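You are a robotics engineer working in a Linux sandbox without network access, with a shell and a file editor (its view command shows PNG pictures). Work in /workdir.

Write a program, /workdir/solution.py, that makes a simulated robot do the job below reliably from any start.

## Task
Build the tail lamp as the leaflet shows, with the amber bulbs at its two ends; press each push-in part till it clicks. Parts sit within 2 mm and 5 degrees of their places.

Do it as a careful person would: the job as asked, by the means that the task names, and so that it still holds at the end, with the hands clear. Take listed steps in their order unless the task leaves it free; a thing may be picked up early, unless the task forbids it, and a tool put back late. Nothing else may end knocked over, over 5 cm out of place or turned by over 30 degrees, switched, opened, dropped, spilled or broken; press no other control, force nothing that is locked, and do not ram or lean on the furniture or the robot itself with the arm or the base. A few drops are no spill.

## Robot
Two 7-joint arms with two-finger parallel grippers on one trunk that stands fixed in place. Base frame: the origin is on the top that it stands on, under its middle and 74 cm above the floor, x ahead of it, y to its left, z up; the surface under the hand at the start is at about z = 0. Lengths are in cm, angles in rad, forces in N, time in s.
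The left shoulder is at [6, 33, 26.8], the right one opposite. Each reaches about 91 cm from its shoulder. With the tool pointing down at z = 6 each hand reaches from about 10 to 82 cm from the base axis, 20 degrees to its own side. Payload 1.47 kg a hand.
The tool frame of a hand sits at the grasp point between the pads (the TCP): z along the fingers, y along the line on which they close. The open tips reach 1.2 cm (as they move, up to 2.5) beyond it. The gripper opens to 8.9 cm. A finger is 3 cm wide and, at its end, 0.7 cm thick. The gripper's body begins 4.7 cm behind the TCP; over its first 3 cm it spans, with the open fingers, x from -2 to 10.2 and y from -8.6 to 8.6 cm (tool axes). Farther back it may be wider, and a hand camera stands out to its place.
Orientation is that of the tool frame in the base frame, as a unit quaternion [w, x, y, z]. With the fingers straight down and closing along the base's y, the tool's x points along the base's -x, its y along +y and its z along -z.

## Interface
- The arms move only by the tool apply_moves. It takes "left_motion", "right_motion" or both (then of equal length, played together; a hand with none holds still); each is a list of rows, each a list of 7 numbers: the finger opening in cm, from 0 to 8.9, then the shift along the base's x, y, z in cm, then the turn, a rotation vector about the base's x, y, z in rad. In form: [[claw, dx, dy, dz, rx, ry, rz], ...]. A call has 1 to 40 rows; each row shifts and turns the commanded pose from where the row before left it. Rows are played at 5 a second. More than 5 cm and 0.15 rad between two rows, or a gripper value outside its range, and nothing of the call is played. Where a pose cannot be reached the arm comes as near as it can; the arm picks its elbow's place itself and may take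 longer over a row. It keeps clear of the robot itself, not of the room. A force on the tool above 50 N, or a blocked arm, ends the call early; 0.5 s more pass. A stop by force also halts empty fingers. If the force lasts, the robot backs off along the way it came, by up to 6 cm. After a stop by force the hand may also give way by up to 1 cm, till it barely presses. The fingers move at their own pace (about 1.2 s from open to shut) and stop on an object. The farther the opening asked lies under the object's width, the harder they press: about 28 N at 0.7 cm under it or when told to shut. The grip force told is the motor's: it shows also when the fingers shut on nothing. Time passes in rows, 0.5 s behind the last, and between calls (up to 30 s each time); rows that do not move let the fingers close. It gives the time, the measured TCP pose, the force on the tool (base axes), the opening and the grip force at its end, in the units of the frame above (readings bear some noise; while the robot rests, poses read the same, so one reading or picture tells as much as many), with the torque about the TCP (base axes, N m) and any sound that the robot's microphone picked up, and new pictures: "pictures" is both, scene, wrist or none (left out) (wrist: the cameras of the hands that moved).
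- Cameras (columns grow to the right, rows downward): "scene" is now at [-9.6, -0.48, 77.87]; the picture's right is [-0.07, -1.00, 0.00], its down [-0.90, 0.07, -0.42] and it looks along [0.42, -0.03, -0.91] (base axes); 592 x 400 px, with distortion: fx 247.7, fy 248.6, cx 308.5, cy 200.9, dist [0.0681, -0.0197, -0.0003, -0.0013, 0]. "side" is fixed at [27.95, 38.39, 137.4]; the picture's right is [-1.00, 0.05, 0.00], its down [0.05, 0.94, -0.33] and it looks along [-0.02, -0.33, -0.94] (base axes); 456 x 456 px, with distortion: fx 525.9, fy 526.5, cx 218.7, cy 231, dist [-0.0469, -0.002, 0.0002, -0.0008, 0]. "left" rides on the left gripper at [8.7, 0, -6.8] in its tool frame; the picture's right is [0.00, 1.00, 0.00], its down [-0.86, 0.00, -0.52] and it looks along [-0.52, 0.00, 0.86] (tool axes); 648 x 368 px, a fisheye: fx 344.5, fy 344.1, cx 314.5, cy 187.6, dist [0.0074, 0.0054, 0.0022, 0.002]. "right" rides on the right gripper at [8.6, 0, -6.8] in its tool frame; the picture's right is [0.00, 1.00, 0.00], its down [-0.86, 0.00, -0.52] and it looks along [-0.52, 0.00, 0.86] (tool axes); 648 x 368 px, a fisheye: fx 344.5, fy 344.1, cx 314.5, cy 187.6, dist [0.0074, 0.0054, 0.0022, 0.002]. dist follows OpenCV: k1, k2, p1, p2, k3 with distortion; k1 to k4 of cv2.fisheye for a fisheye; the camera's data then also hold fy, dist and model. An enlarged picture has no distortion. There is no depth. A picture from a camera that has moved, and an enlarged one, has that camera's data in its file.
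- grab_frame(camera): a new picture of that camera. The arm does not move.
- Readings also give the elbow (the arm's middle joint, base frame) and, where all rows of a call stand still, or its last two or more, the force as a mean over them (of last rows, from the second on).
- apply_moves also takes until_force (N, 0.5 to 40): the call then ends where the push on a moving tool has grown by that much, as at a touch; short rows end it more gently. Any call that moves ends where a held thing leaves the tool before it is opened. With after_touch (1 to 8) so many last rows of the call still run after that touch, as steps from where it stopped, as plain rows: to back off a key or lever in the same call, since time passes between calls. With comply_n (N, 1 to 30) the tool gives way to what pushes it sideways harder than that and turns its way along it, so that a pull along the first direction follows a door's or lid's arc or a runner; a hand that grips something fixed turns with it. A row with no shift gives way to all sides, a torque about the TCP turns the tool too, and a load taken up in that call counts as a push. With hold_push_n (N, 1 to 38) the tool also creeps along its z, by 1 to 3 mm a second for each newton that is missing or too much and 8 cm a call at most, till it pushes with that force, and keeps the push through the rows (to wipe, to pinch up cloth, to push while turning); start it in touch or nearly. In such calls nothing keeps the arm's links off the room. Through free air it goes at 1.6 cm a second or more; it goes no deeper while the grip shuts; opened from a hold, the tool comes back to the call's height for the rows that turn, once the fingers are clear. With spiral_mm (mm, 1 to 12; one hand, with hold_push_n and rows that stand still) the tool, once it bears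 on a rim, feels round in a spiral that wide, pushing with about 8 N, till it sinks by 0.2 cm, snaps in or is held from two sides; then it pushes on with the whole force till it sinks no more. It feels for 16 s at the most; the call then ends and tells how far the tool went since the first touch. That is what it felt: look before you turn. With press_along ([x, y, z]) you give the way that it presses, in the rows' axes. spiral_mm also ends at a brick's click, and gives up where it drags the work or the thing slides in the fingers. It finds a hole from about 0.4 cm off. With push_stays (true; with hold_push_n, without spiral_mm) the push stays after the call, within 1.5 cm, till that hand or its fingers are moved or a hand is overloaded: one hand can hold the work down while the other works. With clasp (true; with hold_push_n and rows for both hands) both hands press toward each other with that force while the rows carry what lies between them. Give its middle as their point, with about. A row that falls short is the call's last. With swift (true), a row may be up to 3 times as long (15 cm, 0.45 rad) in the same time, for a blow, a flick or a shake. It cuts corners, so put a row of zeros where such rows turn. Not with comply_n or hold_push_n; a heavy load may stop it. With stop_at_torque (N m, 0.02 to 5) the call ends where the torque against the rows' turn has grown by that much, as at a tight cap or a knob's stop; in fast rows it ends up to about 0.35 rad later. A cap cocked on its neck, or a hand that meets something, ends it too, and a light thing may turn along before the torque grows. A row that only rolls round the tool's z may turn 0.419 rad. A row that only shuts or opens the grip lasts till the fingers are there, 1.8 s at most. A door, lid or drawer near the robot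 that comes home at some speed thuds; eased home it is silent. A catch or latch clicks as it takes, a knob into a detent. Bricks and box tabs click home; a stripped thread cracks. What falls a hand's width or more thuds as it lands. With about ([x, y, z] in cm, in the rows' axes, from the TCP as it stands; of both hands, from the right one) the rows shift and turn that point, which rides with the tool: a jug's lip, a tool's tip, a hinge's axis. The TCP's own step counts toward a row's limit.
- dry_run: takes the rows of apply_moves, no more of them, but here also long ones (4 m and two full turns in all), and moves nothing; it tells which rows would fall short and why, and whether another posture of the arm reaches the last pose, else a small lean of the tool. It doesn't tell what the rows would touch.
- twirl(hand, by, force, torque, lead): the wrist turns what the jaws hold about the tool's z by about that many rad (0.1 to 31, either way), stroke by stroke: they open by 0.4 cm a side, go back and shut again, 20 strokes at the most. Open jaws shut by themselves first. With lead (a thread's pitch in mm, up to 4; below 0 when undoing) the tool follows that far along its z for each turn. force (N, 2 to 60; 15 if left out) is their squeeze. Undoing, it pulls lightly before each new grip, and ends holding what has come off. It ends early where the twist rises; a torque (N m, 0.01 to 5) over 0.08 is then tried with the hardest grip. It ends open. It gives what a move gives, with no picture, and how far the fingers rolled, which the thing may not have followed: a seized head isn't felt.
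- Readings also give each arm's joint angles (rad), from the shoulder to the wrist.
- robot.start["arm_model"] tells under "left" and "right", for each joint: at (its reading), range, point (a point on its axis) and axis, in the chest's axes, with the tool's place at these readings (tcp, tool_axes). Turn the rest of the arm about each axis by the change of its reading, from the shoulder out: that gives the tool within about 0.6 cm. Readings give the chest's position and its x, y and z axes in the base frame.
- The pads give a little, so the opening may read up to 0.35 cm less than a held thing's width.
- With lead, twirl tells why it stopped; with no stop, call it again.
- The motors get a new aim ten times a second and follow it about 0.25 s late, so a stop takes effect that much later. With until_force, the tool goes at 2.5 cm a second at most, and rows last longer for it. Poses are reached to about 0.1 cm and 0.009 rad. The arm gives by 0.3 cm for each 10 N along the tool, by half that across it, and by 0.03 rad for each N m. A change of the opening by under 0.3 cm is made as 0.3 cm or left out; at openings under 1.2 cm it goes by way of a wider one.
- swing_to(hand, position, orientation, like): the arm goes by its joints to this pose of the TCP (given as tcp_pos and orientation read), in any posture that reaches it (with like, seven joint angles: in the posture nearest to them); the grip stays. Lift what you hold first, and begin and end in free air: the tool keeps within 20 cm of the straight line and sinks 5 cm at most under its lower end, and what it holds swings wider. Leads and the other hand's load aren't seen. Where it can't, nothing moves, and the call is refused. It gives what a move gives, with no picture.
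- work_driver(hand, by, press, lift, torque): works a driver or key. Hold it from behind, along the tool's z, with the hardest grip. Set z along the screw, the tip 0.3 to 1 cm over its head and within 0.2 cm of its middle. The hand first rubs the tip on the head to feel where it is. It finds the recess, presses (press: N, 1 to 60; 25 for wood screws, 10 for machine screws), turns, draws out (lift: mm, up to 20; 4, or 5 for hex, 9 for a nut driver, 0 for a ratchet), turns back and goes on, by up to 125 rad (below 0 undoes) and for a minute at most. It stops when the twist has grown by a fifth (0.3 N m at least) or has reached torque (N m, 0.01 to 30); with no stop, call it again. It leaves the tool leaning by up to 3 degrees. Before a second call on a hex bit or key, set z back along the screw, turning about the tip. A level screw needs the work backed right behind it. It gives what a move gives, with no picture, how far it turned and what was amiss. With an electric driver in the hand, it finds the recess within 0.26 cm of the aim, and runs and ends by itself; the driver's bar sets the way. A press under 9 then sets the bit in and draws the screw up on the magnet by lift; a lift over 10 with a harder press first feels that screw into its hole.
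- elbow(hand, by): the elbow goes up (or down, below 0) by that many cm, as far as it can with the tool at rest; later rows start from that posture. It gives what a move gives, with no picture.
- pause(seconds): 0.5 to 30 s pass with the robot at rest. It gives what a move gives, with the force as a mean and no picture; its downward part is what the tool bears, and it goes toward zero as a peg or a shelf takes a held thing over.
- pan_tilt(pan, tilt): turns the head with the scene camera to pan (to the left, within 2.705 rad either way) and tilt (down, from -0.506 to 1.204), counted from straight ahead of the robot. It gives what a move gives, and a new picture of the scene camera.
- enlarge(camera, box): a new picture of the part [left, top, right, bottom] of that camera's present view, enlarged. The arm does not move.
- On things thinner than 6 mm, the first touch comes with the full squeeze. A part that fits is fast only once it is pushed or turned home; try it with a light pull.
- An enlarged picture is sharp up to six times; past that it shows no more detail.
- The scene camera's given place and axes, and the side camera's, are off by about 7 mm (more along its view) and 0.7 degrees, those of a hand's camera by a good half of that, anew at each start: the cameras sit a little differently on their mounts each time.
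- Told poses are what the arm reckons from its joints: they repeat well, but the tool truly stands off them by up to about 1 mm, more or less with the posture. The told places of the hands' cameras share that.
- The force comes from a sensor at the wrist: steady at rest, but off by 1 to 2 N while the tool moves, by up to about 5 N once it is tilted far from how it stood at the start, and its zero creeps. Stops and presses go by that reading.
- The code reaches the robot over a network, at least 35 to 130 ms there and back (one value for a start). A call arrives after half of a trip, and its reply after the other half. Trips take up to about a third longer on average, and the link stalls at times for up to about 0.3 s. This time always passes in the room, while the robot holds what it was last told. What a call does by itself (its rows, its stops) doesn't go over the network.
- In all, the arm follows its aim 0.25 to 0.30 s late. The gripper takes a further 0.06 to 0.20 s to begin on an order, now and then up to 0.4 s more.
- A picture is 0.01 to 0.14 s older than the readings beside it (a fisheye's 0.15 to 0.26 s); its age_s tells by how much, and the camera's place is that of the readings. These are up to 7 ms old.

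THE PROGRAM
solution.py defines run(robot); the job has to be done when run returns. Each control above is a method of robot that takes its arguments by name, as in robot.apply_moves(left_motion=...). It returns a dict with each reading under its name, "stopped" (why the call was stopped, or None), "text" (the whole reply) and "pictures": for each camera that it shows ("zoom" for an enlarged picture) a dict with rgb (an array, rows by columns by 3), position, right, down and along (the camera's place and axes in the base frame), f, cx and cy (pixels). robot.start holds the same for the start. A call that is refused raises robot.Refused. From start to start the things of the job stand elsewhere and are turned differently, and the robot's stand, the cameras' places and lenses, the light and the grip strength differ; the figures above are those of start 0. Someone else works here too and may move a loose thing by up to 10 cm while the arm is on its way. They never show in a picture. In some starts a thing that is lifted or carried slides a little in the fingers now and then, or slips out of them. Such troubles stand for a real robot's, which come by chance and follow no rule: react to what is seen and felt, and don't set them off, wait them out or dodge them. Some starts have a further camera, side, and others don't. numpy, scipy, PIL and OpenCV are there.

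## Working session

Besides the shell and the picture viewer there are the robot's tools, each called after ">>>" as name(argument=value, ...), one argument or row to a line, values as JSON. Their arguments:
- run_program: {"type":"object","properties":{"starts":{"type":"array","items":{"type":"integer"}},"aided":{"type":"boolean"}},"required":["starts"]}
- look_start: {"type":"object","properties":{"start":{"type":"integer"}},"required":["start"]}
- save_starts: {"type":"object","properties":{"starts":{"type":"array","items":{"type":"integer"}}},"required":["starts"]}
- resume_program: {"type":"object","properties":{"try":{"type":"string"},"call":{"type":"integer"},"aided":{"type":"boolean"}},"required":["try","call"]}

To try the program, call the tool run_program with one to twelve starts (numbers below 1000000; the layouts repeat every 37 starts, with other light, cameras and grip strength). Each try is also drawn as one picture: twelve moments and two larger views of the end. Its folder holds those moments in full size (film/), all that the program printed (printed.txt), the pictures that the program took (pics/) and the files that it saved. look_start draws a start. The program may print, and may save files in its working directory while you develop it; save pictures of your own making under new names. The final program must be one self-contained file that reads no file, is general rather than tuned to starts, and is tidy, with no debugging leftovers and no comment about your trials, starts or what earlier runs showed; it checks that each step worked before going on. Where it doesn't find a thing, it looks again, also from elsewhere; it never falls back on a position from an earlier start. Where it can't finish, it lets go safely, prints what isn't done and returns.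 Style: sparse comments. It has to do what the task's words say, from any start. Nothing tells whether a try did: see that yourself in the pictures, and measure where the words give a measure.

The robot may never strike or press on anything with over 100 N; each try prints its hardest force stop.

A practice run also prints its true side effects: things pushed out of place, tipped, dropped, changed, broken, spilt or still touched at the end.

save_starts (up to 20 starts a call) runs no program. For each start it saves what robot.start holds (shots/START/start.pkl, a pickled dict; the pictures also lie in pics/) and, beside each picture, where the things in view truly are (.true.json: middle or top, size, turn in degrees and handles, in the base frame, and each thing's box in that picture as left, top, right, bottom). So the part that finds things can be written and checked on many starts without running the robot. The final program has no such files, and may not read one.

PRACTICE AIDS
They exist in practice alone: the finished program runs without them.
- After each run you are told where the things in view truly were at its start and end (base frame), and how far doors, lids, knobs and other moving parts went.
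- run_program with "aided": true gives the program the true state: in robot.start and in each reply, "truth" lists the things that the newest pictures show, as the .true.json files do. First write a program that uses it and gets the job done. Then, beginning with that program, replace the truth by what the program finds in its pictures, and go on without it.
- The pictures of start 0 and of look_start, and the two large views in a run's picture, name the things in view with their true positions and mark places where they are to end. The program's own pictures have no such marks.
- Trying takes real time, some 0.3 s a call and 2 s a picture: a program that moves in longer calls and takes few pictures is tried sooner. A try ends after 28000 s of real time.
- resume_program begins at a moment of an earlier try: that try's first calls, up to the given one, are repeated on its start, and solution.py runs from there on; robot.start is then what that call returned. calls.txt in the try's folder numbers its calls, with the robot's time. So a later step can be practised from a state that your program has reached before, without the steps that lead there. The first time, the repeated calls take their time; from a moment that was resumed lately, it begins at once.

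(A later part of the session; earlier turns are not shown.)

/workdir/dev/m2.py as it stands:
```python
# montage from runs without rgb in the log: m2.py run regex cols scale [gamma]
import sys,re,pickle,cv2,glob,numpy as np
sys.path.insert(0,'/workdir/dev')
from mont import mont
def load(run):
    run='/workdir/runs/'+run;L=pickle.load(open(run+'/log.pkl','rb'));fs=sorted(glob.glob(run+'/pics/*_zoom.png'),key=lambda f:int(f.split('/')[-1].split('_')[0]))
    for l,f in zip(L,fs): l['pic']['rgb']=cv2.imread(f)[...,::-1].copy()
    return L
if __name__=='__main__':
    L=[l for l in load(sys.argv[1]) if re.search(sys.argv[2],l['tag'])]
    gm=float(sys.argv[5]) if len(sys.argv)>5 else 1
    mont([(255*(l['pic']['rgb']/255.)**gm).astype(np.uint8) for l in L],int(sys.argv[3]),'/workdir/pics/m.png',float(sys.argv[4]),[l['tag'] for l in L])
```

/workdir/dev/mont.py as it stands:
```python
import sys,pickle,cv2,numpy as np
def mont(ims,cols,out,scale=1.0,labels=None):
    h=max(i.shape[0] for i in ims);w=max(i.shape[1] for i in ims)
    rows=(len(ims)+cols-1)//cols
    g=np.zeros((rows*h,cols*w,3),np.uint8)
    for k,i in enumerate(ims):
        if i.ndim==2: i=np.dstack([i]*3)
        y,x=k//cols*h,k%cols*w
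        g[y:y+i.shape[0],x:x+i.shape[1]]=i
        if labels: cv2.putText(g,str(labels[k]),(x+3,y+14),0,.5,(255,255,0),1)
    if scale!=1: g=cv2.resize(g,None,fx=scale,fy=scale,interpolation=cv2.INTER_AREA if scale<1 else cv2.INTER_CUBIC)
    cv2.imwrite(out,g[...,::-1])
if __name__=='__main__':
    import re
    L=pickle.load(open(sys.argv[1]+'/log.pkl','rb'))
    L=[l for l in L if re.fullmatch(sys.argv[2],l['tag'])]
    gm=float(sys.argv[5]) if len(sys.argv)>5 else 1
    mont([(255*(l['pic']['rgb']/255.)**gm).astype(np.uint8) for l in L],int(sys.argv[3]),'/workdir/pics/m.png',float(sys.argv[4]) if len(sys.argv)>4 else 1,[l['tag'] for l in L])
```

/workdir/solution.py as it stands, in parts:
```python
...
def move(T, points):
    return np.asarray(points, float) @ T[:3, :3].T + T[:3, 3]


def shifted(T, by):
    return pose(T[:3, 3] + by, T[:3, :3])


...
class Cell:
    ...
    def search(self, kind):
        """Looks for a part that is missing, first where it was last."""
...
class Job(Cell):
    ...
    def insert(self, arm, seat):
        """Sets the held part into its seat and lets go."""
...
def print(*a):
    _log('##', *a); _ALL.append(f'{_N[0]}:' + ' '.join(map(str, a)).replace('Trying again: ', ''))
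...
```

```bash
cd /workdir && cat > /tmp/fitdry.py <<'E'
import pickle,re,numpy as np,sys
sys.path.insert(0,'/workdir')
from solution import *
d=pickle.load(open('runs/021_start9/dry.pkl','rb'))
rows=[]
for tag,side,T,w,q0,rep in d:
    t=rep['text']; ok='fall short' not in t
    body='body' in t
    if not ok and not body: continue
    sh=float(re.search(r'short by ([\d.]+)',t).group(1)) if not ok else 0
    rows.append((tag,side,T,ok,sh))
# features: horizontal distance from left column axis of points on tool
pts={'tcp':(0,0,0),'tip':(0,0,2.5),'z-3':(0,0,-3),'z-6':(0,0,-6),'z-9':(0,0,-9),'z-12':(0,0,-12),'z-15':(0,0,-15)}
for tag,side,T,ok,sh in rows:
    if tag[-1] in (8,):continue
    if (ok and sh==0) or sh<1.2:
        pass
import itertools
# boundary cases
from collections import OrderedDict
g=OrderedDict()
for r in rows: g.setdefault(r[0][:-1],[]).append(r)
for k,v in g.items():
    bad=[r for r in v if not r[3]]; good=[r for r in v if r[3]]
    if not bad: continue
    b=bad[-1]; gd=[x for x in good if x[0][-1]>b[0][-1]][0]
    r0=min(b[0][-1]+b[4]*0.85,gd[0][-1])
    T=shifted(b[2],X*(r0-b[0][-1]))
    P=move(T,np.array(list(pts.values())+[(0,6,-4.5),(0,-6,-4.5),(9.3,0,-7.8),(-4.6,0,-10)]))
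    print(*[np.round(a,2) if not isinstance(a,str) else a for a in k],'r0=%.1f'%r0,' '.join('%.1f/%.0f'%(np.hypot(p[0]-6,p[1]-33),p[2]) for p in P))
E
python /tmp/fitdry.py
```

```text
## own 3.14 0.2 r0=10.6 11.1/4 10.6/1 11.7/7 12.3/10 12.9/13 13.5/16 14.1/18 13.4/8 13.4/8 21.8/10 8.6/14
## own 3.14 0.4 r0=9.0 10.0/4 9.0/1 11.1/6 12.3/9 13.5/12 14.6/15 15.8/17 13.2/8 13.2/8 21.6/7 9.6/15
## own 3.14 0.6 r0=9.0 10.4/3 9.0/1 12.1/6 13.8/8 15.5/11 17.2/13 18.9/16 14.3/7 14.3/7 22.5/5 12.3/14
## own 3.14 0.8 r0=9.0 10.8/3 9.0/1 12.9/5 15.1/7 17.2/9 19.4/11 21.6/13 15.3/6 15.3/6 22.9/2 14.8/13
## own 3.14 1.0 r0=9.0 11.1/3 9.0/1 13.6/4 16.2/6 18.7/8 21.2/9 23.7/11 16.1/5 16.1/5 22.7/-1 17.0/12
## own 1.57 0.2 r0=12.7 13.2/4 12.7/1 13.8/7 14.4/10 15.0/13 15.6/16 16.2/18 8.2/9 20.0/7 17.4/11 15.8/14
## own 1.57 0.4 r0=10.9 11.9/4 10.9/1 13.1/6 14.2/9 15.4/12 16.6/15 17.7/17 8.1/10 19.2/5 17.6/11 16.5/13
## own 1.57 0.6 r0=10.4 11.8/3 10.4/1 13.5/6 15.2/8 16.9/11 18.6/13 20.3/16 9.4/10 19.3/4 18.7/10 18.1/12
## own 1.57 0.8 r0=10.0 11.8/3 10.0/1 13.9/5 16.1/7 18.2/9 20.4/11 22.6/13 10.8/10 19.2/2 19.7/8 19.5/10
## own 1.57 1.0 r0=9.7 11.8/3 9.7/1 14.3/4 16.8/6 19.4/8 21.9/9 24.4/11 12.3/10 18.8/0 20.6/7 20.7/8
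## far 3.14 0 0 r0=13.4 13.4/4 13.4/1 13.4/7 13.4/10 13.4/13 13.4/16 13.4/19 14.7/8 14.7/8 22.7/12 8.8/14
## far 3.14 0.3 0 r0=9.8 10.6/4 9.9/1 11.5/7 12.4/9 13.2/12 14.1/15 15.0/18 13.3/8 13.3/8 21.8/8 9.1/15
## far 3.14 0.3 -1.57 r0=12.7 12.7/4 12.7/1 12.8/7 12.9/9 13.1/12 13.4/15 13.7/18 14.9/6 13.2/10 22.2/11 8.9/13
## far 3.14 0.6 -1.57 r0=10.0 10.1/3 10.0/1 10.5/6 11.1/8 11.9/11 12.9/13 14.1/16 13.4/4 10.0/10 20.2/10 8.9/12
## far 3.14 0.45 -0.79 r0=9.8 10.6/4 9.8/1 11.7/6 12.7/9 13.8/12 15.0/14 16.2/17 14.1/6 12.8/9 22.0/8 10.2/14
## far 3.14 0.7 -0.79 r0=9.4 10.6/3 9.4/1 12.2/6 13.8/8 15.6/10 17.3/12 19.1/15 14.6/4 13.5/9 22.6/5 12.7/13
## far 1.57 0 0 r0=15.4 15.4/4 15.4/1 15.4/7 15.4/10 15.4/13 15.4/16 15.4/19 9.4/8 21.4/8 18.0/12 16.0/14
## far 1.57 0.3 0 r0=12.0 12.7/4 12.0/1 13.6/7 14.5/9 15.4/12 16.3/15 17.2/18 8.3/10 19.8/6 17.7/11 16.4/13
## far 1.57 0.3 -1.57 r0=15.3 15.3/4 15.3/1 15.4/7 15.5/9 15.6/12 15.9/15 16.1/18 9.5/8 21.4/8 19.4/8 15.3/15
## far 1.57 0.6 -1.57 r0=14.0 14.1/3 14.0/1 14.3/6 14.8/8 15.4/11 16.2/13 17.1/16 8.9/7 20.4/7 19.4/5 14.4/14
## far 1.57 0.45 -0.79 r0=11.7 12.5/4 11.7/1 13.5/6 14.5/9 15.6/12 16.7/14 17.9/17 8.5/9 19.6/6 18.7/8 15.8/14
## far 1.57 0.7 -0.79 r0=10.9 12.1/3 10.9/1 13.7/6 15.3/8 17.0/10 18.7/12 20.5/15 9.6/9 19.6/4 19.4/5 17.2/13
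## far -1.57 0 0 r0=15.3 15.3/4 15.3/1 15.3/7 15.3/10 15.3/13 15.3/16 15.3/19 21.3/8 9.3/8 17.9/12 16.0/14
## far -1.57 0.3 0 r0=12.0 12.7/4 12.0/1 13.6/7 14.5/9 15.4/12 16.3/15 17.2/18 19.8/6 8.3/10 17.7/11 16.4/13
## far -1.57 0.3 -1.57 r0=15.3 15.3/4 15.3/1 15.4/7 15.5/9 15.6/12 15.9/15 16.1/18 21.4/8 9.5/8 16.4/14 17.3/12
## far -1.57 0.6 -1.57 r0=14.0 14.1/3 14.0/1 14.3/6 14.8/8 15.4/11 16.2/13 17.1/16 20.4/7 8.9/7 14.1/15 17.7/9
## far -1.57 0.45 -0.79 r0=11.7 12.5/4 11.7/1 13.5/6 14.5/9 15.6/12 16.7/14 17.9/17 19.6/6 8.5/9 16.3/13 17.4/11
## far -1.57 0.7 -0.79 r0=10.9 12.1/3 10.9/1 13.7/6 15.3/8 17.0/10 18.7/12 20.5/15 19.6/4 9.6/9 17.1/13 18.8/9
```

```bash
cd /workdir && cat src/d_find.py; cat dev/ed.py dev/go_on.py; sed -n 1,200p dev/trace.py
```

```text
# ---------------------------------------------------------------- finding parts

def attitudes(kind):
    """Turns that sample every way in which the kind can lie."""
    found = []
    for slope in np.radians((0, 20, 40, 60, 76, 90, 110, 135, 160, 180) if kind.round else (0, 14, 35, 62, 90)):
        n = max(1, int((20 if kind.round else 18) * np.sin(slope) ** 0.7))
        for bearing in np.arange(n) * TAU / n:
            lean = turn(slope * np.array([np.cos(bearing), np.sin(bearing), 0]))
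            yaws = [0] if kind.round else np.arange(12) * TAU / 24
            found += [lean @ turn(Z * yaw) for yaw in yaws]
    return np.array(found)


def blobs(views, kind, middle, half, count, top=4.4):
    """Places at which the views agree on a patch of the kind's colour and size."""
    size = min(kind.half.mean(), 2.5)
    step, found = max(0.2, size / 5), []
    for z in np.arange(0.5 * size, top, max(0.5, size / 2)):
        shown = []
        for view in views:
            plans = [plan_of(view, view.map(cue), middle, half, z, step) for _, cue in kind.colours]
            grid, _, seen = plans[0]
            plan, weight = np.max([p[1] for p in plans], axis=0) * seen, seen.astype(np.float32)
            inner, outer = (blur(plan, s * size / step) / (blur(weight, s * size / step) + 0.02) for s in (0.45, 1.3))
            shown.append(np.where(seen, np.sqrt(np.maximum(inner - outer, 0)), np.nan))
        score = (np.nansum(shown, 0) / (np.isfinite(shown).sum(0) + 0.7)).astype(np.float32)
        peaks = (score >= cv2.dilate(score, np.ones((5, 5)))) & (score > 0.1)
        found += zip(score[peaks], map(tuple, grid[peaks]))
    places = []
    for _, place in sorted(found, reverse=True):
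        if len(places) < count and all(norm(np.subtract(place, p) * (1, 1, 0.4)) > 1.1 * size + 0.3 for p in places):
            places.append(place)
    return np.array(places).reshape(-1, 3)


def band(images):
    n = images.shape[-1]
    fine, wide = (np.exp(-0.5 * (np.subtract.outer(np.arange(n), np.arange(n)) / s) ** 2, dtype=np.float32) for s in (0.9, 3.0))
    fine, wide = fine / fine.sum(1, keepdims=True), wide / wide.sum(1, keepdims=True)
    return fine @ images @ fine.T - wide @ images @ wide.T


def likeness(view, kind, turns, place, offsets):
    """How well the view's colours match the kind, for each turn of it and each offset of its middle from place."""
    size, slack, fill = 40, 10, 13
    zoom = fill / kind.shape.radius / view.scale(place)
    origin = view.project(place)
    ticks = (np.arange(size + 2 * slack) - (size - 1) / 2 - slack) / zoom
    pixels = origin + np.stack(np.meshgrid(ticks, ticks), -1)
    seen = view.sees(pixels).astype(np.float32)
    share = seen[20:-20, 20:-20].mean()
    if share < 0.5:
        return 0, 0
    match, energy = 0, 1e-6
    for shape, cue in kind.colours:
        patch = sample(blur(view.map(cue), 0.4 / zoom) if zoom < 0.7 else view.map(cue), pixels)
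        patch = band(np.where(seen > 0, patch, np.median(patch[seen > 0]))) * seen
        masks = np.zeros((len(turns), size, size), np.uint8)
        spots = [place + np.einsum("nij,kj->nki", turns, s.corners - kind.shape.middle) for s in shape.solids]
        clouds = [(view.project(p) - origin) * zoom * 0.97 + (size - 1) / 2 for p in spots]
        far = np.argsort([-norm(p.mean(1) - view.eye) for p in spots], axis=0)
        for n, mask in enumerate(masks):
            for k in far[:, n]:
                paint(mask, [clouds[k][n]], int(shape.solids[k].drawn))
        masks = band(masks.astype(np.float32)).reshape(len(turns), -1)
        windows = np.lib.stride_tricks.sliding_window_view(patch, (size, size)).reshape(-1, size * size)
        match, energy = match + masks @ windows.T, energy + (masks ** 2).sum(1)
    i, j = np.round((view.project(place + offsets) - origin) * zoom).astype(int).clip(-slack, slack).T + slack
    return (match / np.sqrt(energy * np.median(energy))[:, None])[:, j * (2 * slack + 1) + i], share


def guesses(views, kind, place, count):
    """The likeliest poses of a part of this kind near that place."""
    turns, r = attitudes(kind), kind.shape.radius
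    steps = np.linspace(-0.54, 0.54, 13) * r
    offsets = np.stack(np.meshgrid(steps, steps, steps[::2] * 1.3), -1).reshape(-1, 3)
    found = [likeness(view, kind, turns, place, offsets) for view in views]
    if sum(share for _, share in found) < min(1.5, 0.7 * len(views)):
        return []
    score = sum(np.tanh(1.3 * s) for s, _ in found) / (sum(share for _, share in found) + 0.3)
    bottom = (turns[:, 2] @ (kind.shape.corners - kind.shape.middle).T).min(1)[:, None] + place[2] + offsets[:, 2]
    score = score * ramp(bottom, -0.5 - 0.2 * r, -0.2) * (1 + 0.02 * turns[:, 2, 2:])
    chosen = []
    for n in np.argsort(-score.max(1)):
        if all(turns[n, :, 2] @ T[:3, 2] < 0.85 for _, T in chosen):
            chosen.append((score[n].max(), pose(place + offsets[score[n].argmax()] - turns[n] @ kind.shape.middle, turns[n])))
            if len(chosen) == count:
                break
    return [(s, T) for s, T in chosen if s > 0.75 * chosen[0][0]]


def coarseness(views, T):
    """The width of a pixel at the part, in cm."""
    return 1 / np.mean([view.scale(T[:3, 3]) for view in views])


def settle(views, kind, T, rough=True):
    """Fits a part to the views, and tells how well its outline shows there."""
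    r, pixel = kind.shape.radius, coarseness(views, T)
    spin = 1e-4 if kind.round else 0.2
    if rough:
        T = fit(views, kind.colours, T, (0.3 * r,) * 3 + (0.25, 0.25, spin), (0.14 * r + 2 * pixel, 0.08 * r + 2 * pixel, 0.04 * r + 2 * pixel))
    T = fit(views, kind.looks, T, (0.2, 0.2, 0.2, 0.1, 0.1, spin / 2), (0.06 + 1.5 * pixel, 0.03 + 1.5 * pixel), swell=kind.swell)
    sunk = ramp(move(T, kind.shape.corners)[:, 2].min(), -0.7, -0.3)
    return Part(kind, T, sunk * agreement(views, kind.looks, T, 0.04 + pixel))


def best_twin(views, part):
    """Of the poses with one outline, takes the one at which the ribs, the wedge or the blades show."""
    kind, within = part.kind, 0.02 + coarseness(views, part.pose)
    poses = [part.pose @ twin for twin in kind.twins]
    if not kind.round:
        poses = [fit(views, kind.colours, T, (0.2, 0.2, 0.2, 0.03, 0.03, 0.03), (0.3, 0.15)) for T in poses]
        poses = [fit(views, kind.colours + kind.marks, T, (0.1, 0.1, 0.1, 0.02, 0.02, 0.02), (0.15, 0.1)) for T in poses]
    scores = np.array([sum(agreement(views, [mark], T, within) for mark in kind.marks) for T in poses])
    if kind.round:
        scores = np.convolve(np.r_[scores[-1], scores, scores[0]], (0.25, 0.5, 0.25), "valid")
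    else:
        scores += [0.04 * T[2, 2] for T in poses]
    part.pose, part.scores = poses[scores.argmax()], scores
    return scores.max() - np.median(scores)


def find(views, kind, places, known, hints=()):
    """Parts of this kind at these places that are none of the known ones, the clearest first."""
    starts = [g for place in places for g in guesses(views, kind, place, 3)]
    best = max([s for s, _ in starts], default=0)
    parts = []
    for s, T in starts + [(0.95 * best, T) for T in hints]:
        if s > max(0.4 * best, 0.08) and not any(Part(kind, T).overlaps(other) for other in known):
            parts.append(settle(views, kind, T))
            parts[-1].raw = (s, parts[-1].score)
            parts[-1].score *= np.sqrt(s)
    found = []
    for part in sorted(parts, key=lambda p: -p.score):
        if not any(part.overlaps(other) for other in known + found):
            found.append(part)
    return found


def find_held(view, tool, part, contact, thorough):
    """Fits a part whose pose is kept in the tool's frame; it can only have slid along the pads or turned between them."""
    kind, about = part.kind, tool @ pose(contact)

    def attempt(T, spread, reaches):
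        if len(reaches) > 3:
            T = fit([view], kind.colours, T, spread, reaches, about, 0.02, 0.03)
        T = fit([view], kind.looks, T, spread, reaches[-3:], about, 0.02, 0.03)
        return agreement([view], kind.looks, T, 0.06), T

    still, slid = (0.06, 0.05, 0.08, 0.01, 0.05 if kind.round else 0.02, 0.01), (0.1, 0.05, 0.5, 0.01, 0.15, 0.01)
    score, T = attempt(tool @ part.pose, still, (0.2, 0.1, 0.07))
    others = [attempt(tool @ part.pose, slid, (0.6, 0.35, 0.2, 0.1, 0.07))]
    if max(score, others[0][0]) < 0.7 * part.score:
        others += [attempt(nudged(about, np.array([0, 0, z, 0, pitch, 0])) @ inv(about) @ tool @ part.pose, slid, (0.4, 0.25, 0.12, 0.07))
                   for z in (0, 0.6) for pitch in (0, -0.35, 0.35, -0.8, 0.8)]
    better = max(others, key=lambda s: s[0])
    if better[0] > score + 0.15:
        score, T = better
    elif not thorough:
        score, T = max(score, 0.8 * part.score), tool @ part.pose
    found = Part(kind, T, score)
    if kind.round and kind.marks and thorough:
        best_twin([view], found)
        found.pose = fit([view], kind.marks, found.pose, (0.01, 0.01, 0.01, 0.005, 0.005, 0.05), (0.06, 0.04))
    found.pose = inv(tool) @ found.pose
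    return found
import os; os.chdir('/workdir')
def sub(path, old, new):
    s = open(path).read(); assert s.count(old) == 1, (path, old, s.count(old)); open(path, 'w').write(s.replace(old, new))
def between(path, a, b, new):
    s = open(path).read(); i = s.index(a); j = s.index(b, i); open(path, 'w').write(s[:i] + new + s[j:])
G, K, U, V, L, R, F, A, P, C, J, T = [f'src/{n}.py' for n in 'a_geom b_kin c_cues c_view d_lamp d_parts d_find e_arm f_plan g_cell h_job'.split()] + ['dev/trace.py']
_persist = Job.persist
def _go_on(self, step, tries):
    if tries < 12: return _persist(self, step, tries)
    if not _persist(self, step, 6): print('GAVE UP')
    return True
Job.persist = _go_on


# ---- development trace (never part of the final program)
import os, sys, resource, pickle, time, traceback, builtins
cv2.setNumThreads(1)
np.set_printoptions(precision=2, suppress=True, linewidth=200)
_LOG = None; _N = [0]; _PICS = []; _T0 = time.time(); _ALL = []; _SW = []
def _log(*a):
    builtins.print(*a, file=_LOG, flush=True)
def print(*a):
    _log('##', *a); _ALL.append(f'{_N[0]}:' + ' '.join(map(str, a)).replace('Trying again: ', ''))
def _p(T): return f'{T[:3,3]} t{np.degrees(tilt(T)):.0f} y{np.degrees(heading(T)):.0f}'
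def _fmt(x):
    if isinstance(x, Part): return f'<{x.kind.name} {x.middle} t{np.degrees(tilt(x.pose)):.0f} y{np.degrees(heading(x.pose)):.0f} s{x.score:.2f}>'
    if isinstance(x, Kind): return x.name
    if isinstance(x, Arm): return x.side
    if isinstance(x, View): return f'V{getattr(x,"n","")}'
    if isinstance(x, np.ndarray): return '{' + _p(x) + '}' if x.shape == (4, 4) else str(x) if x.size < 8 else f'array{x.shape}'
    if isinstance(x, (list, tuple)): return '[' + ' '.join(_fmt(y) for y in x[:5]) + ']'
    if isinstance(x, float): return f'{x:.2f}'
    return str(x)[:40]
_call = Cell.call
def _traced(self, name, **k):
    _N[0] += 1
    q0 = self.arms[k['hand']].joints if 'hand' in k else None
    try: return _call(self, name, **k)
    except self.robot.Refused as e:
        _log(f'  {_N[0]} {name} REFUSED', str(e)[:200]); raise
    finally:
        side = k.get('hand') or ('left' if 'left_motion' in k else 'right' if 'right_motion' in k else None)
        if name == 'swing_to': _SW.append((side, q0, k['like'], self.arms[side].joints, self.arms[side].other.joints))
        if not side and self.state['heard']: _log(f'  {_N[0]} {name} HEARD', self.state['heard'])
        if side:
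            a = self.arms[side]; s = self.state
            o = ' '.join(f'{x}={y}' for x, y in k.items() if x in ('until_force', 'hold_push_n', 'spiral_mm'))
            d = np.sum(k[side + '_motion'], 0)[1:4] if name == 'apply_moves' else ''
            _log(f'  {_N[0]} {name[:5]} {side[0]} {d} {o} -> {a.tool[:3,3]} t{np.degrees(np.arccos(min(1,-a.tool[2,2]))):.0f} F{a.read("force")} w{a.width:.2f} g{a.read("grip_force"):.0f}', 'HEARD ' + str(s['heard']) if s['heard'] else '', 'STOP ' + s['stopped'].split(':', 1)[-1].split(';')[0].replace('the force on the tool changed by as much as was asked', 'touch')[:70] if s['stopped'] else '', s.get(f'the {side} tool went since the first touch', '') if 'spiral_mm' in k else '')
        if name == 'enlarge':
            _PICS.append(dict(n=_N[0], cam=k['camera'], tag='', pic={x: y for x, y in self.state['pictures']['zoom'].items() if x != 'rgb'}, truth=self.state.get('truth')))
Cell.call = _traced
_picture = Cell.picture
def _tpicture(self, arm, target, radius):
    v = _picture(self, arm, target, radius); v.n = len(_PICS) - 1
    _PICS[-1].update(tag=sys._getframe(1).f_code.co_name + '/' + sys._getframe(2).f_code.co_name, mount=arm.mount, white=arm.white, tool=arm.tool, width=arm.width, housing=self.housing, leaflet=(self.room.leaflet, self.room.half),
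                     held=arm.part and (arm.part.kind.name, arm.part.pose, arm.part.score), fits=[])
    return v
Cell.picture = _tpicture
def _wrap(owner, name, after=None):
    f = getattr(owner, name) if owner else globals()[name]
    def g(*a, **k):
        args = ' '.join(_fmt(x) for x in (a[1:] if owner else a[:2] if name == 'find' else a[:1] if name in ('find_held', 'refit_housing', 'best_twin') else a)); t = time.process_time()
        if owner in (Job, Cell): _log(f'> {name} {args}')
        r = f(*a, **k)
        extra = after(a, r) if after else ''
        if r is not None or extra or owner not in (Job, Cell): _log(f'< {name}', '' if owner in (Job, Cell) else args, '=', _fmt(r), extra or '', f'{time.process_time() - t:.1f}s')
        return r
    setattr(owner, name, g) if owner else globals().__setitem__(name, g)
def _inspected(a, r):
    for v in r[1]: _PICS[v.n]['fits'].append((a[1].kind.name, a[1].pose))
    return _fmt(a[1])
def _surveyed(a, r):
    for p in _PICS[-4:]: p['fits'] = [(q.kind.name, q.pose) for q in a[0].loose]
    return '\n   ' + '\n   '.join(_fmt(p) for p in a[0].loose)
def _held(a, r):
    _PICS[a[0].n]['fits'].append((r.kind.name, a[1] @ r.pose)); d = r.pose @ inv(a[2].pose)
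    return f'moved {r.middle - a[2].middle} {rotvec(d[:3,:3])}'
def _housed(a, r):
    for v in a[0]: _PICS[v.n]['fits'].append(('housing', r[0]))
    return f'moved {move(r[0], a[2]) - move(a[1], a[2])} {difference(a[1], r[0])[5]:.3f}'
for _n in ('pick', 'insert', 'press', 'restage', 'make_room', 'put_aside', 'work_on', 'sits', 'set_down'): _wrap(Job, _n)
_wrap(Job, 'line_up')
_wrap(Cell, 'inspect', _inspected); _wrap(Cell, 'survey', _surveyed); _wrap(Cell, 'search'); _wrap(Cell, 'refind_housing')
_wrap(Planner, 'direct', lambda a, r: r and f'pitch {np.degrees(np.arcsin(-r[1][2,0])):.0f} tip {r[1][:3,3] + r[1][:3,2] * fingertip(r[2])} pick tilt {np.degrees(np.arccos(min(1,-(a[1].pose @ r[1])[2,2]))):.0f}')
_wrap(None, 'find', lambda a, r: ' '.join(f'{p.raw[0]:.2f}/{p.raw[1]:.2f}' for p in r[:6])); _wrap(None, 'find_held', _held); _wrap(None, 'refit_housing', _housed); _wrap(None, 'best_twin')
_wrap(None, 'calibrate', lambda a, r: r and f'{difference(np.eye(4), r[0])} agree {[round(agreement([v], [(HOUSING, None)], r[1]), 2) for v in a[0]]}')
_run = run
def run(robot):
    global _LOG
    _LOG = open('log.txt', 'w')
    try: _run(robot)
    except Exception:
        _log(traceback.format_exc()); _ALL.append(traceback.format_exc()[-700:])
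    finally:
        pickle.dump(_PICS, open('log.pkl', 'wb')); pickle.dump(_SW, open('swings.pkl', 'wb'))
        builtins.print(f'{_N[0]} calls {len(_PICS)} pics {time.time() - _T0:.0f}s cpu {time.process_time():.0f}s {resource.getrusage(0).ru_maxrss >> 10}MB |', ' '.join(_ALL).replace('the ', '')[-600:])
```

View /workdir/start0/pics/000_side.png

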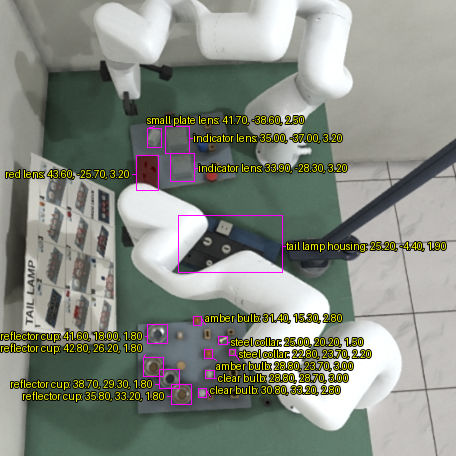

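```bash
cd /workdir && cat dev/sw.py | head -40; cat dev/off.py | head -40; cat dev/holds.py | head -30; nproc; ls runs | tail -15
```

```text
import sys, glob, pickle, re, numpy as np
sys.path.insert(0,'/workdir'); import solution as S
np.set_printoptions(precision=2, suppress=True, linewidth=200)
ok=[];bad=[]
for f in sorted(glob.glob('runs/*/swings.pkl')):
    txt=open(f.replace('swings.pkl','log.txt')).read()
    ref=set(int(x) for x in re.findall(r'(\d+) swing_to REFUSED',txt)); ns=[int(x) for x in re.findall(r'  (\d+) swing [lr] ',txt)]
    sw=pickle.load(open(f,'rb')); assert len(ns)==len(sw)
    for n,(side,q0,goal,q1,oth) in zip(ns,sw):
        goal=np.array(goal); sg=S.SIGNS[side]
        (bad if n in ref else ok).append((f[5:-11]+':%d'%n,side,q0*sg,goal*sg,q1*sg))
def feats(q):
    p=S.balls('right',q); B=S.BALLS; far=S.LINK>=2; sh=S.SHOULDER['right']
    col=np.hypot(np.hypot(p[...,0]-sh[0],p[...,1]-sh[1]),np.maximum(p[...,2]-sh[2],0))-B[:,5]
    s=S.norm(p-sh)-B[:,5]
    return np.c_[col[:,S.LINK==3].min(1), col[:,S.LINK==2].min(1), s[:,S.LINK==3].min(1), s[:,S.LINK==2].min(1)]
if __name__=='__main__':
    print(len(ok),len(bad))
    G=np.array([o[4] for o in ok]); F=feats(G); print('ok feats low',np.sort(F,0)[[0,1,2,5,10,20,40]].T)
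    seen=[]
    for f,side,q0,goal,q1 in bad:
        if any(np.abs(goal-s).max()<0.05 for s in seen): continue
        seen.append(goal)
        o,a=S.links('right',goal)
        near=np.abs(G-goal).max(1)
        path=q0+(goal-q0)*np.linspace(0,1,20)[:,None]
        print(f[9:],side[0],goal,'step%.1f'%np.abs(goal-q0).max(),o[0,3].round(0),'t%.0f'%np.degrees(np.arccos(-a[0,3,2,2]*.9999)),'near%.2f'%near.min(), feats(goal[None])[0].round(1), feats(path).min(0).round(1))
# offline loader
import sys,pickle,glob,json,time,os
for f in('a_geom','b_kin','c_view','c_cues','d_lamp','d_parts','d_find','e_arm','f_plan'):
    if os.path.exists(f'/workdir/src/{f}.py'): exec(compile(open(f'/workdir/src/{f}.py').read(),f,'exec'))
sys.path.insert(0,'/workdir/dev')
from mont import mont
from m2 import load
np.set_printoptions(precision=3,suppress=True,linewidth=170)
SETS={**{s:f'007_start{s}' for s in(0,1,3)},**{s:f'009_start{s}' for s in(2,4,7,8,9,10,11,13,16,17)}}
def truth(s):
    seen={}
    for f in glob.glob(f'/workdir/shots/{s%37}/pics/*.true.json'):
        for t in json.load(open(f))['things']: seen[(t['name'],tuple(t['centre']))]=t
    return list(seen.values())
def mkview(l,mount=np.eye(4),white=np.zeros(3)):
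    v=View(l['pic'],mount,white);v.rgb=l['pic']['rgb'];v.tag=l['tag']
    if l['cam']!='scene': v=v.without([(finger_shape(l['state'][l['cam']+'_gripper_width']),v.told@inv(CAMERA))],.15 if mount[0,3] else .8)
    return v
def dots(v,P,col=(255,0,255),im=None,r=5):
    im=v.rgb.copy() if im is None else im
    for u in v.project(P):
        if abs(u).max()<5000: cv2.circle(im,tuple((u*8).round().astype(int)),r,col,-1,cv2.LINE_AA,3)
    return im
def show(v,shape,T,col=(255,0,255),im=None,px=4):
    return dots(v,move(T,shape.edges(move(inv(T),v.eye),px/v.scale(T[:3,3]))[0]),col,im)
M=pickle.load(open('/workdir/dev/mounts.pkl','rb'))
def survey(s,h,L=None):
    L=L or load(SETS[s]);ls=[l for l in L if l['tag'].startswith('S'+h)]
    w=balance([View(l['pic']) for l in ls]);vs=[mkview(l,M[s,h][0],w) for l in ls]
    return [v.without([(HOUSING,M[s,h][1])]+fixtures(room_of(s,L)),.3) for v in vs]
def room_of(s,L):
    w=balance([View(L[1]['pic'])]);r=Room();measure_room(r,mkview(L[0],white=w),mkview(L[1],white=w));return r
import re,sys,glob,collections,numpy as np
np.set_printoptions(precision=2,suppress=True,linewidth=200)
D=collections.defaultdict(list)
for f in sorted(glob.glob(f'/workdir/runs/{int(sys.argv[1]):03d}_start*/log.txt')):
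    L=open(f).read().split('\n'); s=f.split('start')[1].split('/')[0]; first=False; cur=None
    for l in L:
        if l.startswith('> pick'): first=True
        m=re.match(r'< find_held (V\d+) = <([a-z ]+) \[.*s([\d.]+)> moved \[([^\]]*)\]',l)
        if m and first:
            first=False; cur=[s,m[1],np.array(m[4].split(),float),'']; D[m[2]].append(cur)
        m=re.search(r'spiral_mm.*\[([^\]]*)\]$',l)
        if m and cur and not cur[3]:
            v=np.array(m[1].split(','),float); cur[3]=f'S{np.hypot(*v[:2]):.2f}'
for k,v in D.items():
    a=np.array([c[2] for c in v]); print(k,len(v),'med',np.median(a,0),'sd',a.std(0),' '.join(f'{c[0]}{c[1]}:{c[2][0]:.2f},{c[2][2]:.2f}{c[3]}' for c in v if c[3] or np.abs(c[2]).max()>.22))
2
017_start16
017_start4
017_start9
018_start0
018_start1
018_start12
018_start16
018_start3
018_start4
018_start7
018_start9
019_start1
019_start7
020_start9
021_start9
```

```bash
cd /workdir && python dev/sw.py | cut -c1-200 | head -70
```

```text
2171 72
ok feats low [[ 5.95  5.98  6.05  7.04  8.45  9.12  9.77]
 [12.33 12.36 12.4  13.02 13.23 13.38 13.59]
 [ 9.18  9.22  9.29  9.36  9.59 10.47 11.26]
 [12.82 12.83 12.88 13.17 13.29 13.44 13.65]]
0:685 l [-1.32  1.03  2.13  2.89 -0.65  1.78  0.37] step0.6 [ 15. -29.  12.] t38 near0.16 [ 7.9 15.2 12.2 15.3] [ 7.9 15.2 12.2 15.3]
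0:705 l [ 1.57 -1.24 -1.06  2.9  -0.67  1.81  0.62] step1.0 [ 15. -29.  12.] t32 near0.23 [ 9.9 15.  12.5 15. ] [ 9.9 15.  12.5 15. ]
0:723 l [-0.96 -1.39  1.11  2.89  0.73  1.92 -0.72] step1.8 [ 15. -30.  12.] t31 near0.21 [ 9.4 14.5 12.1 14.5] [ 9.4 14.3 10.9 14.3]
0:730 l [-0.81 -1.33  0.99  2.9   0.65  1.87 -0.66] step0.1 [ 16. -29.  13.] t29 near0.15 [ 9.9 14.3 11.6 14.3] [ 9.9 14.3 11.2 14.3]
0:744 l [-0.88  0.87  1.62  2.64 -0.57  1.85 -2.6 ] step1.4 [ 16. -28.  11.] t58 near0.23 [10.  20.7 10.5 21.4] [ 9.9 20.7 10.2 21.4]
1:91 l [-0.36  0.11 -1.02  2.2   0.12  0.89  1.17] step2.5 [ 15. -78.  15.] t1 near0.02 [38.1 34.6 38.6 34.6] [38.  34.5 38.6 34.5]
1:215 l [ 1.   -0.19 -1.41  2.36 -0.13  0.63 -0.67] step0.7 [ 49. -51.  16.] t13 near0.03 [40.  30.5 40.1 30.5] [36.1 27.7 36.3 27.7]
1:408 l [ 1.68  0.61 -1.85  2.96 -0.65  0.78  2.36] step1.6 [ 20. -56.  11.] t61 near0.64 [17.5 13.3 21.5 13.3] [17.5 13.3 21.5 13.3]
1:411 l [ 1.44  0.52 -1.75  2.84 -0.78  0.87  1.95] step0.4 [ 21. -59.  12.] t64 near0.23 [21.5 16.9 23.7 16.9] [21.5 16.9 23.7 16.9]
1:886 l [-0.59 -0.8  -1.5   2.94  0.45  0.74 -2.5 ] step1.0 [ 18. -58.  12.] t66 near0.22 [18.1 13.8 20.9 13.8] [18.1 13.8 20.3 13.8]
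1:933 l [-0.7  -0.84 -1.36  2.94  0.55  0.8  -2.36] step0.1 [ 18. -59.  16.] t70 near0.14 [19.3 13.9 21.6 13.9] [19.3 13.9 21.1 13.9]
1:975 r [ 1.53  1.66 -2.21  2.95  0.77  2.01  1.17] step0.8 [ 17. -37.  13.] t17 near0.02 [ 7.1 12.7  9.8 12.7] [ 7.1 12.7  9.7 12.7]
12:323 l [-0.26  0.57 -0.79  1.69  0.93  1.95 -0.04] step2.8 [ 45. -55.  20.] t56 near0.01 [40.6 46.  41.1 46. ] [21.5 29.  22.  29. ]
12:646 r [-0.12 -0.35  0.96  2.58  0.4   0.82  0.52] step1.1 [30. -7. 12.] t1 near0.02 [29.5 24.5 31.  24.5] [29.5 24.5 31.  24.5]
12:647 r [-0.29 -0.05  1.32  2.32 -0.    0.94  1.07] step0.5 [27.  2. 14.] t7 near0.05 [33.8 31.6 34.7 31.6] [33.8 31.6 34.7 31.6]
16:264 l [ 0.64  0.56 -1.63  2.43  1.1   1.51 -2.7 ] step0.8 [ 36. -51.  12.] t40 near0.06 [26.9 28.4 29.2 28.4] [26.9 28.4 29.2 28.4]
16:603 r [-0.19 -1.18  0.91  2.73  0.63  1.67  2.75] step1.3 [ 18. -18.  17.] t17 near0.16 [10.6 20.  10.6 20. ] [10.6 20.  10.6 20. ]
16:625 r [ 0.46  0.59  1.26  2.04 -0.91  1.48 -0.42] step0.8 [16.  9. 12.] t30 near0.18 [36.6 38.5 38.  38.5] [31.3 32.9 31.7 32.9]
16:803 l [ 0.03 -0.86 -1.01  2.75 -0.8   1.1   1.76] step3.9 [ 22. -57.  13.] t1 near0.05 [21.3 19.4 23.2 19.4] [12.1 13.8 14.1 13.8]
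16:991 l [-0.97 -0.73 -1.11  2.92  1.33  1.74  2.4 ] step1.9 [ 19. -56.  41.] t125 near0.01 [15.6 14.5 15.6 14.5] [12.6 13.4 12.9 13.4]
4:239 l [ 1.1   0.65 -1.22  1.71  0.5   2.32 -0.  ] step1.6 [ 35. -21.  26.] t62 near0.05 [30.1 42.  30.1 42. ] [ 9.  16.  10.1 16. ]
4:262 l [-1.22 -0.28  0.69  2.18 -1.06  0.57 -1.33] step1.4 [ 51. -65.  38.] t61 near0.05 [45.  34.9 45.  34.9] [24.6 17.5 26.1 17.8]
7:476 r [-0.85 -0.71  1.16  2.73  0.46  1.6   2.7 ] step1.1 [ 18. -28.  12.] t43 near0.23 [ 8.9 20.1  9.4 20.1] [ 8.9 20.1  9.4 20.1]
7:481 r [-0.87 -0.7   1.11  2.72  0.46  1.59  2.56] step0.1 [ 19. -28.  12.] t41 near0.14 [ 9.1 20.3  9.4 20.3] [ 9.1 20.3  9.4 20.3]
7:591 r [-1.84 -1.02  0.96  2.93  0.95  1.92 -0.32] step1.1 [ 23. -34.  12.] t45 near0.20 [ 9.  14.1 13.9 14.1] [ 9.  14.1 13.9 14.1]
7:624 r [-1.86 -1.04  0.98  2.93  0.96  1.95  2.8 ] step2.2 [ 23. -34.  12.] t45 near0.69 [ 9.1 14.2 10.9 14.2] [ 9.  14.2  9.4 14.2]
7:627 r [-1.7  -0.97  0.94  2.83  0.96  1.95  2.27] step0.5 [ 26. -32.  15.] t45 near0.53 [ 8.9 17.1  9.4 17.1] [ 8.9 17.1  9.4 17.1]
7:628 r [-1.62 -0.93  0.92  2.78  0.96  1.94  2.  ] step0.3 [ 27. -30.  16.] t46 near0.27 [ 9.5 18.5 10.2 18.5] [ 9.5 18.5 10.2 18.5]
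7:629 r [-1.58 -0.91  0.9   2.76  0.96  1.94  1.87] step0.1 [ 28. -30.  17.] t46 near0.13 [10.3 19.2 11.  19.2] [10.3 19.2 11.  19.2]
7:643 r [ 0.86  0.16 -1.18  2.34  1.55  2.97 -1.72] step0.7 [ 30. -25.  50.] t134 near0.34 [29.5 30.8 29.5 30.8] [27.8 30.8 27.8 30.8]
7:644 r [ 0.64 -0.15 -0.82  2.32  1.49  2.82 -1.95] step0.4 [ 25. -24.  55.] t126 near0.03 [28.7 31.4 28.7 31.4] [27.8 31.4 27.8 31.4]
7:650 r [ 0.72  0.08 -1.01  2.34  1.53  2.93 -1.78] step0.2 [ 29. -25.  51.] t134 near0.17 [29.4 31.  29.4 31. ] [29.1 31.  29.1 31. ]
7:705 l [-0.92 -0.43  1.2   2.1  -0.87  1.26 -0.94] step0.6 [ 52. -34.  39.] t70 near0.04 [38.5 37.  38.5 37. ] [38.1 36.3 38.1 36.3]
9:6 r [-0.06  0.22 -0.08  2.76  1.53  2.15 -2.95] step0.7 [ 32. -12.  28.] t121 near0.02 [23.7 18.8 24.2 19.3] [20.5 18.8 20.6 19.3]
```

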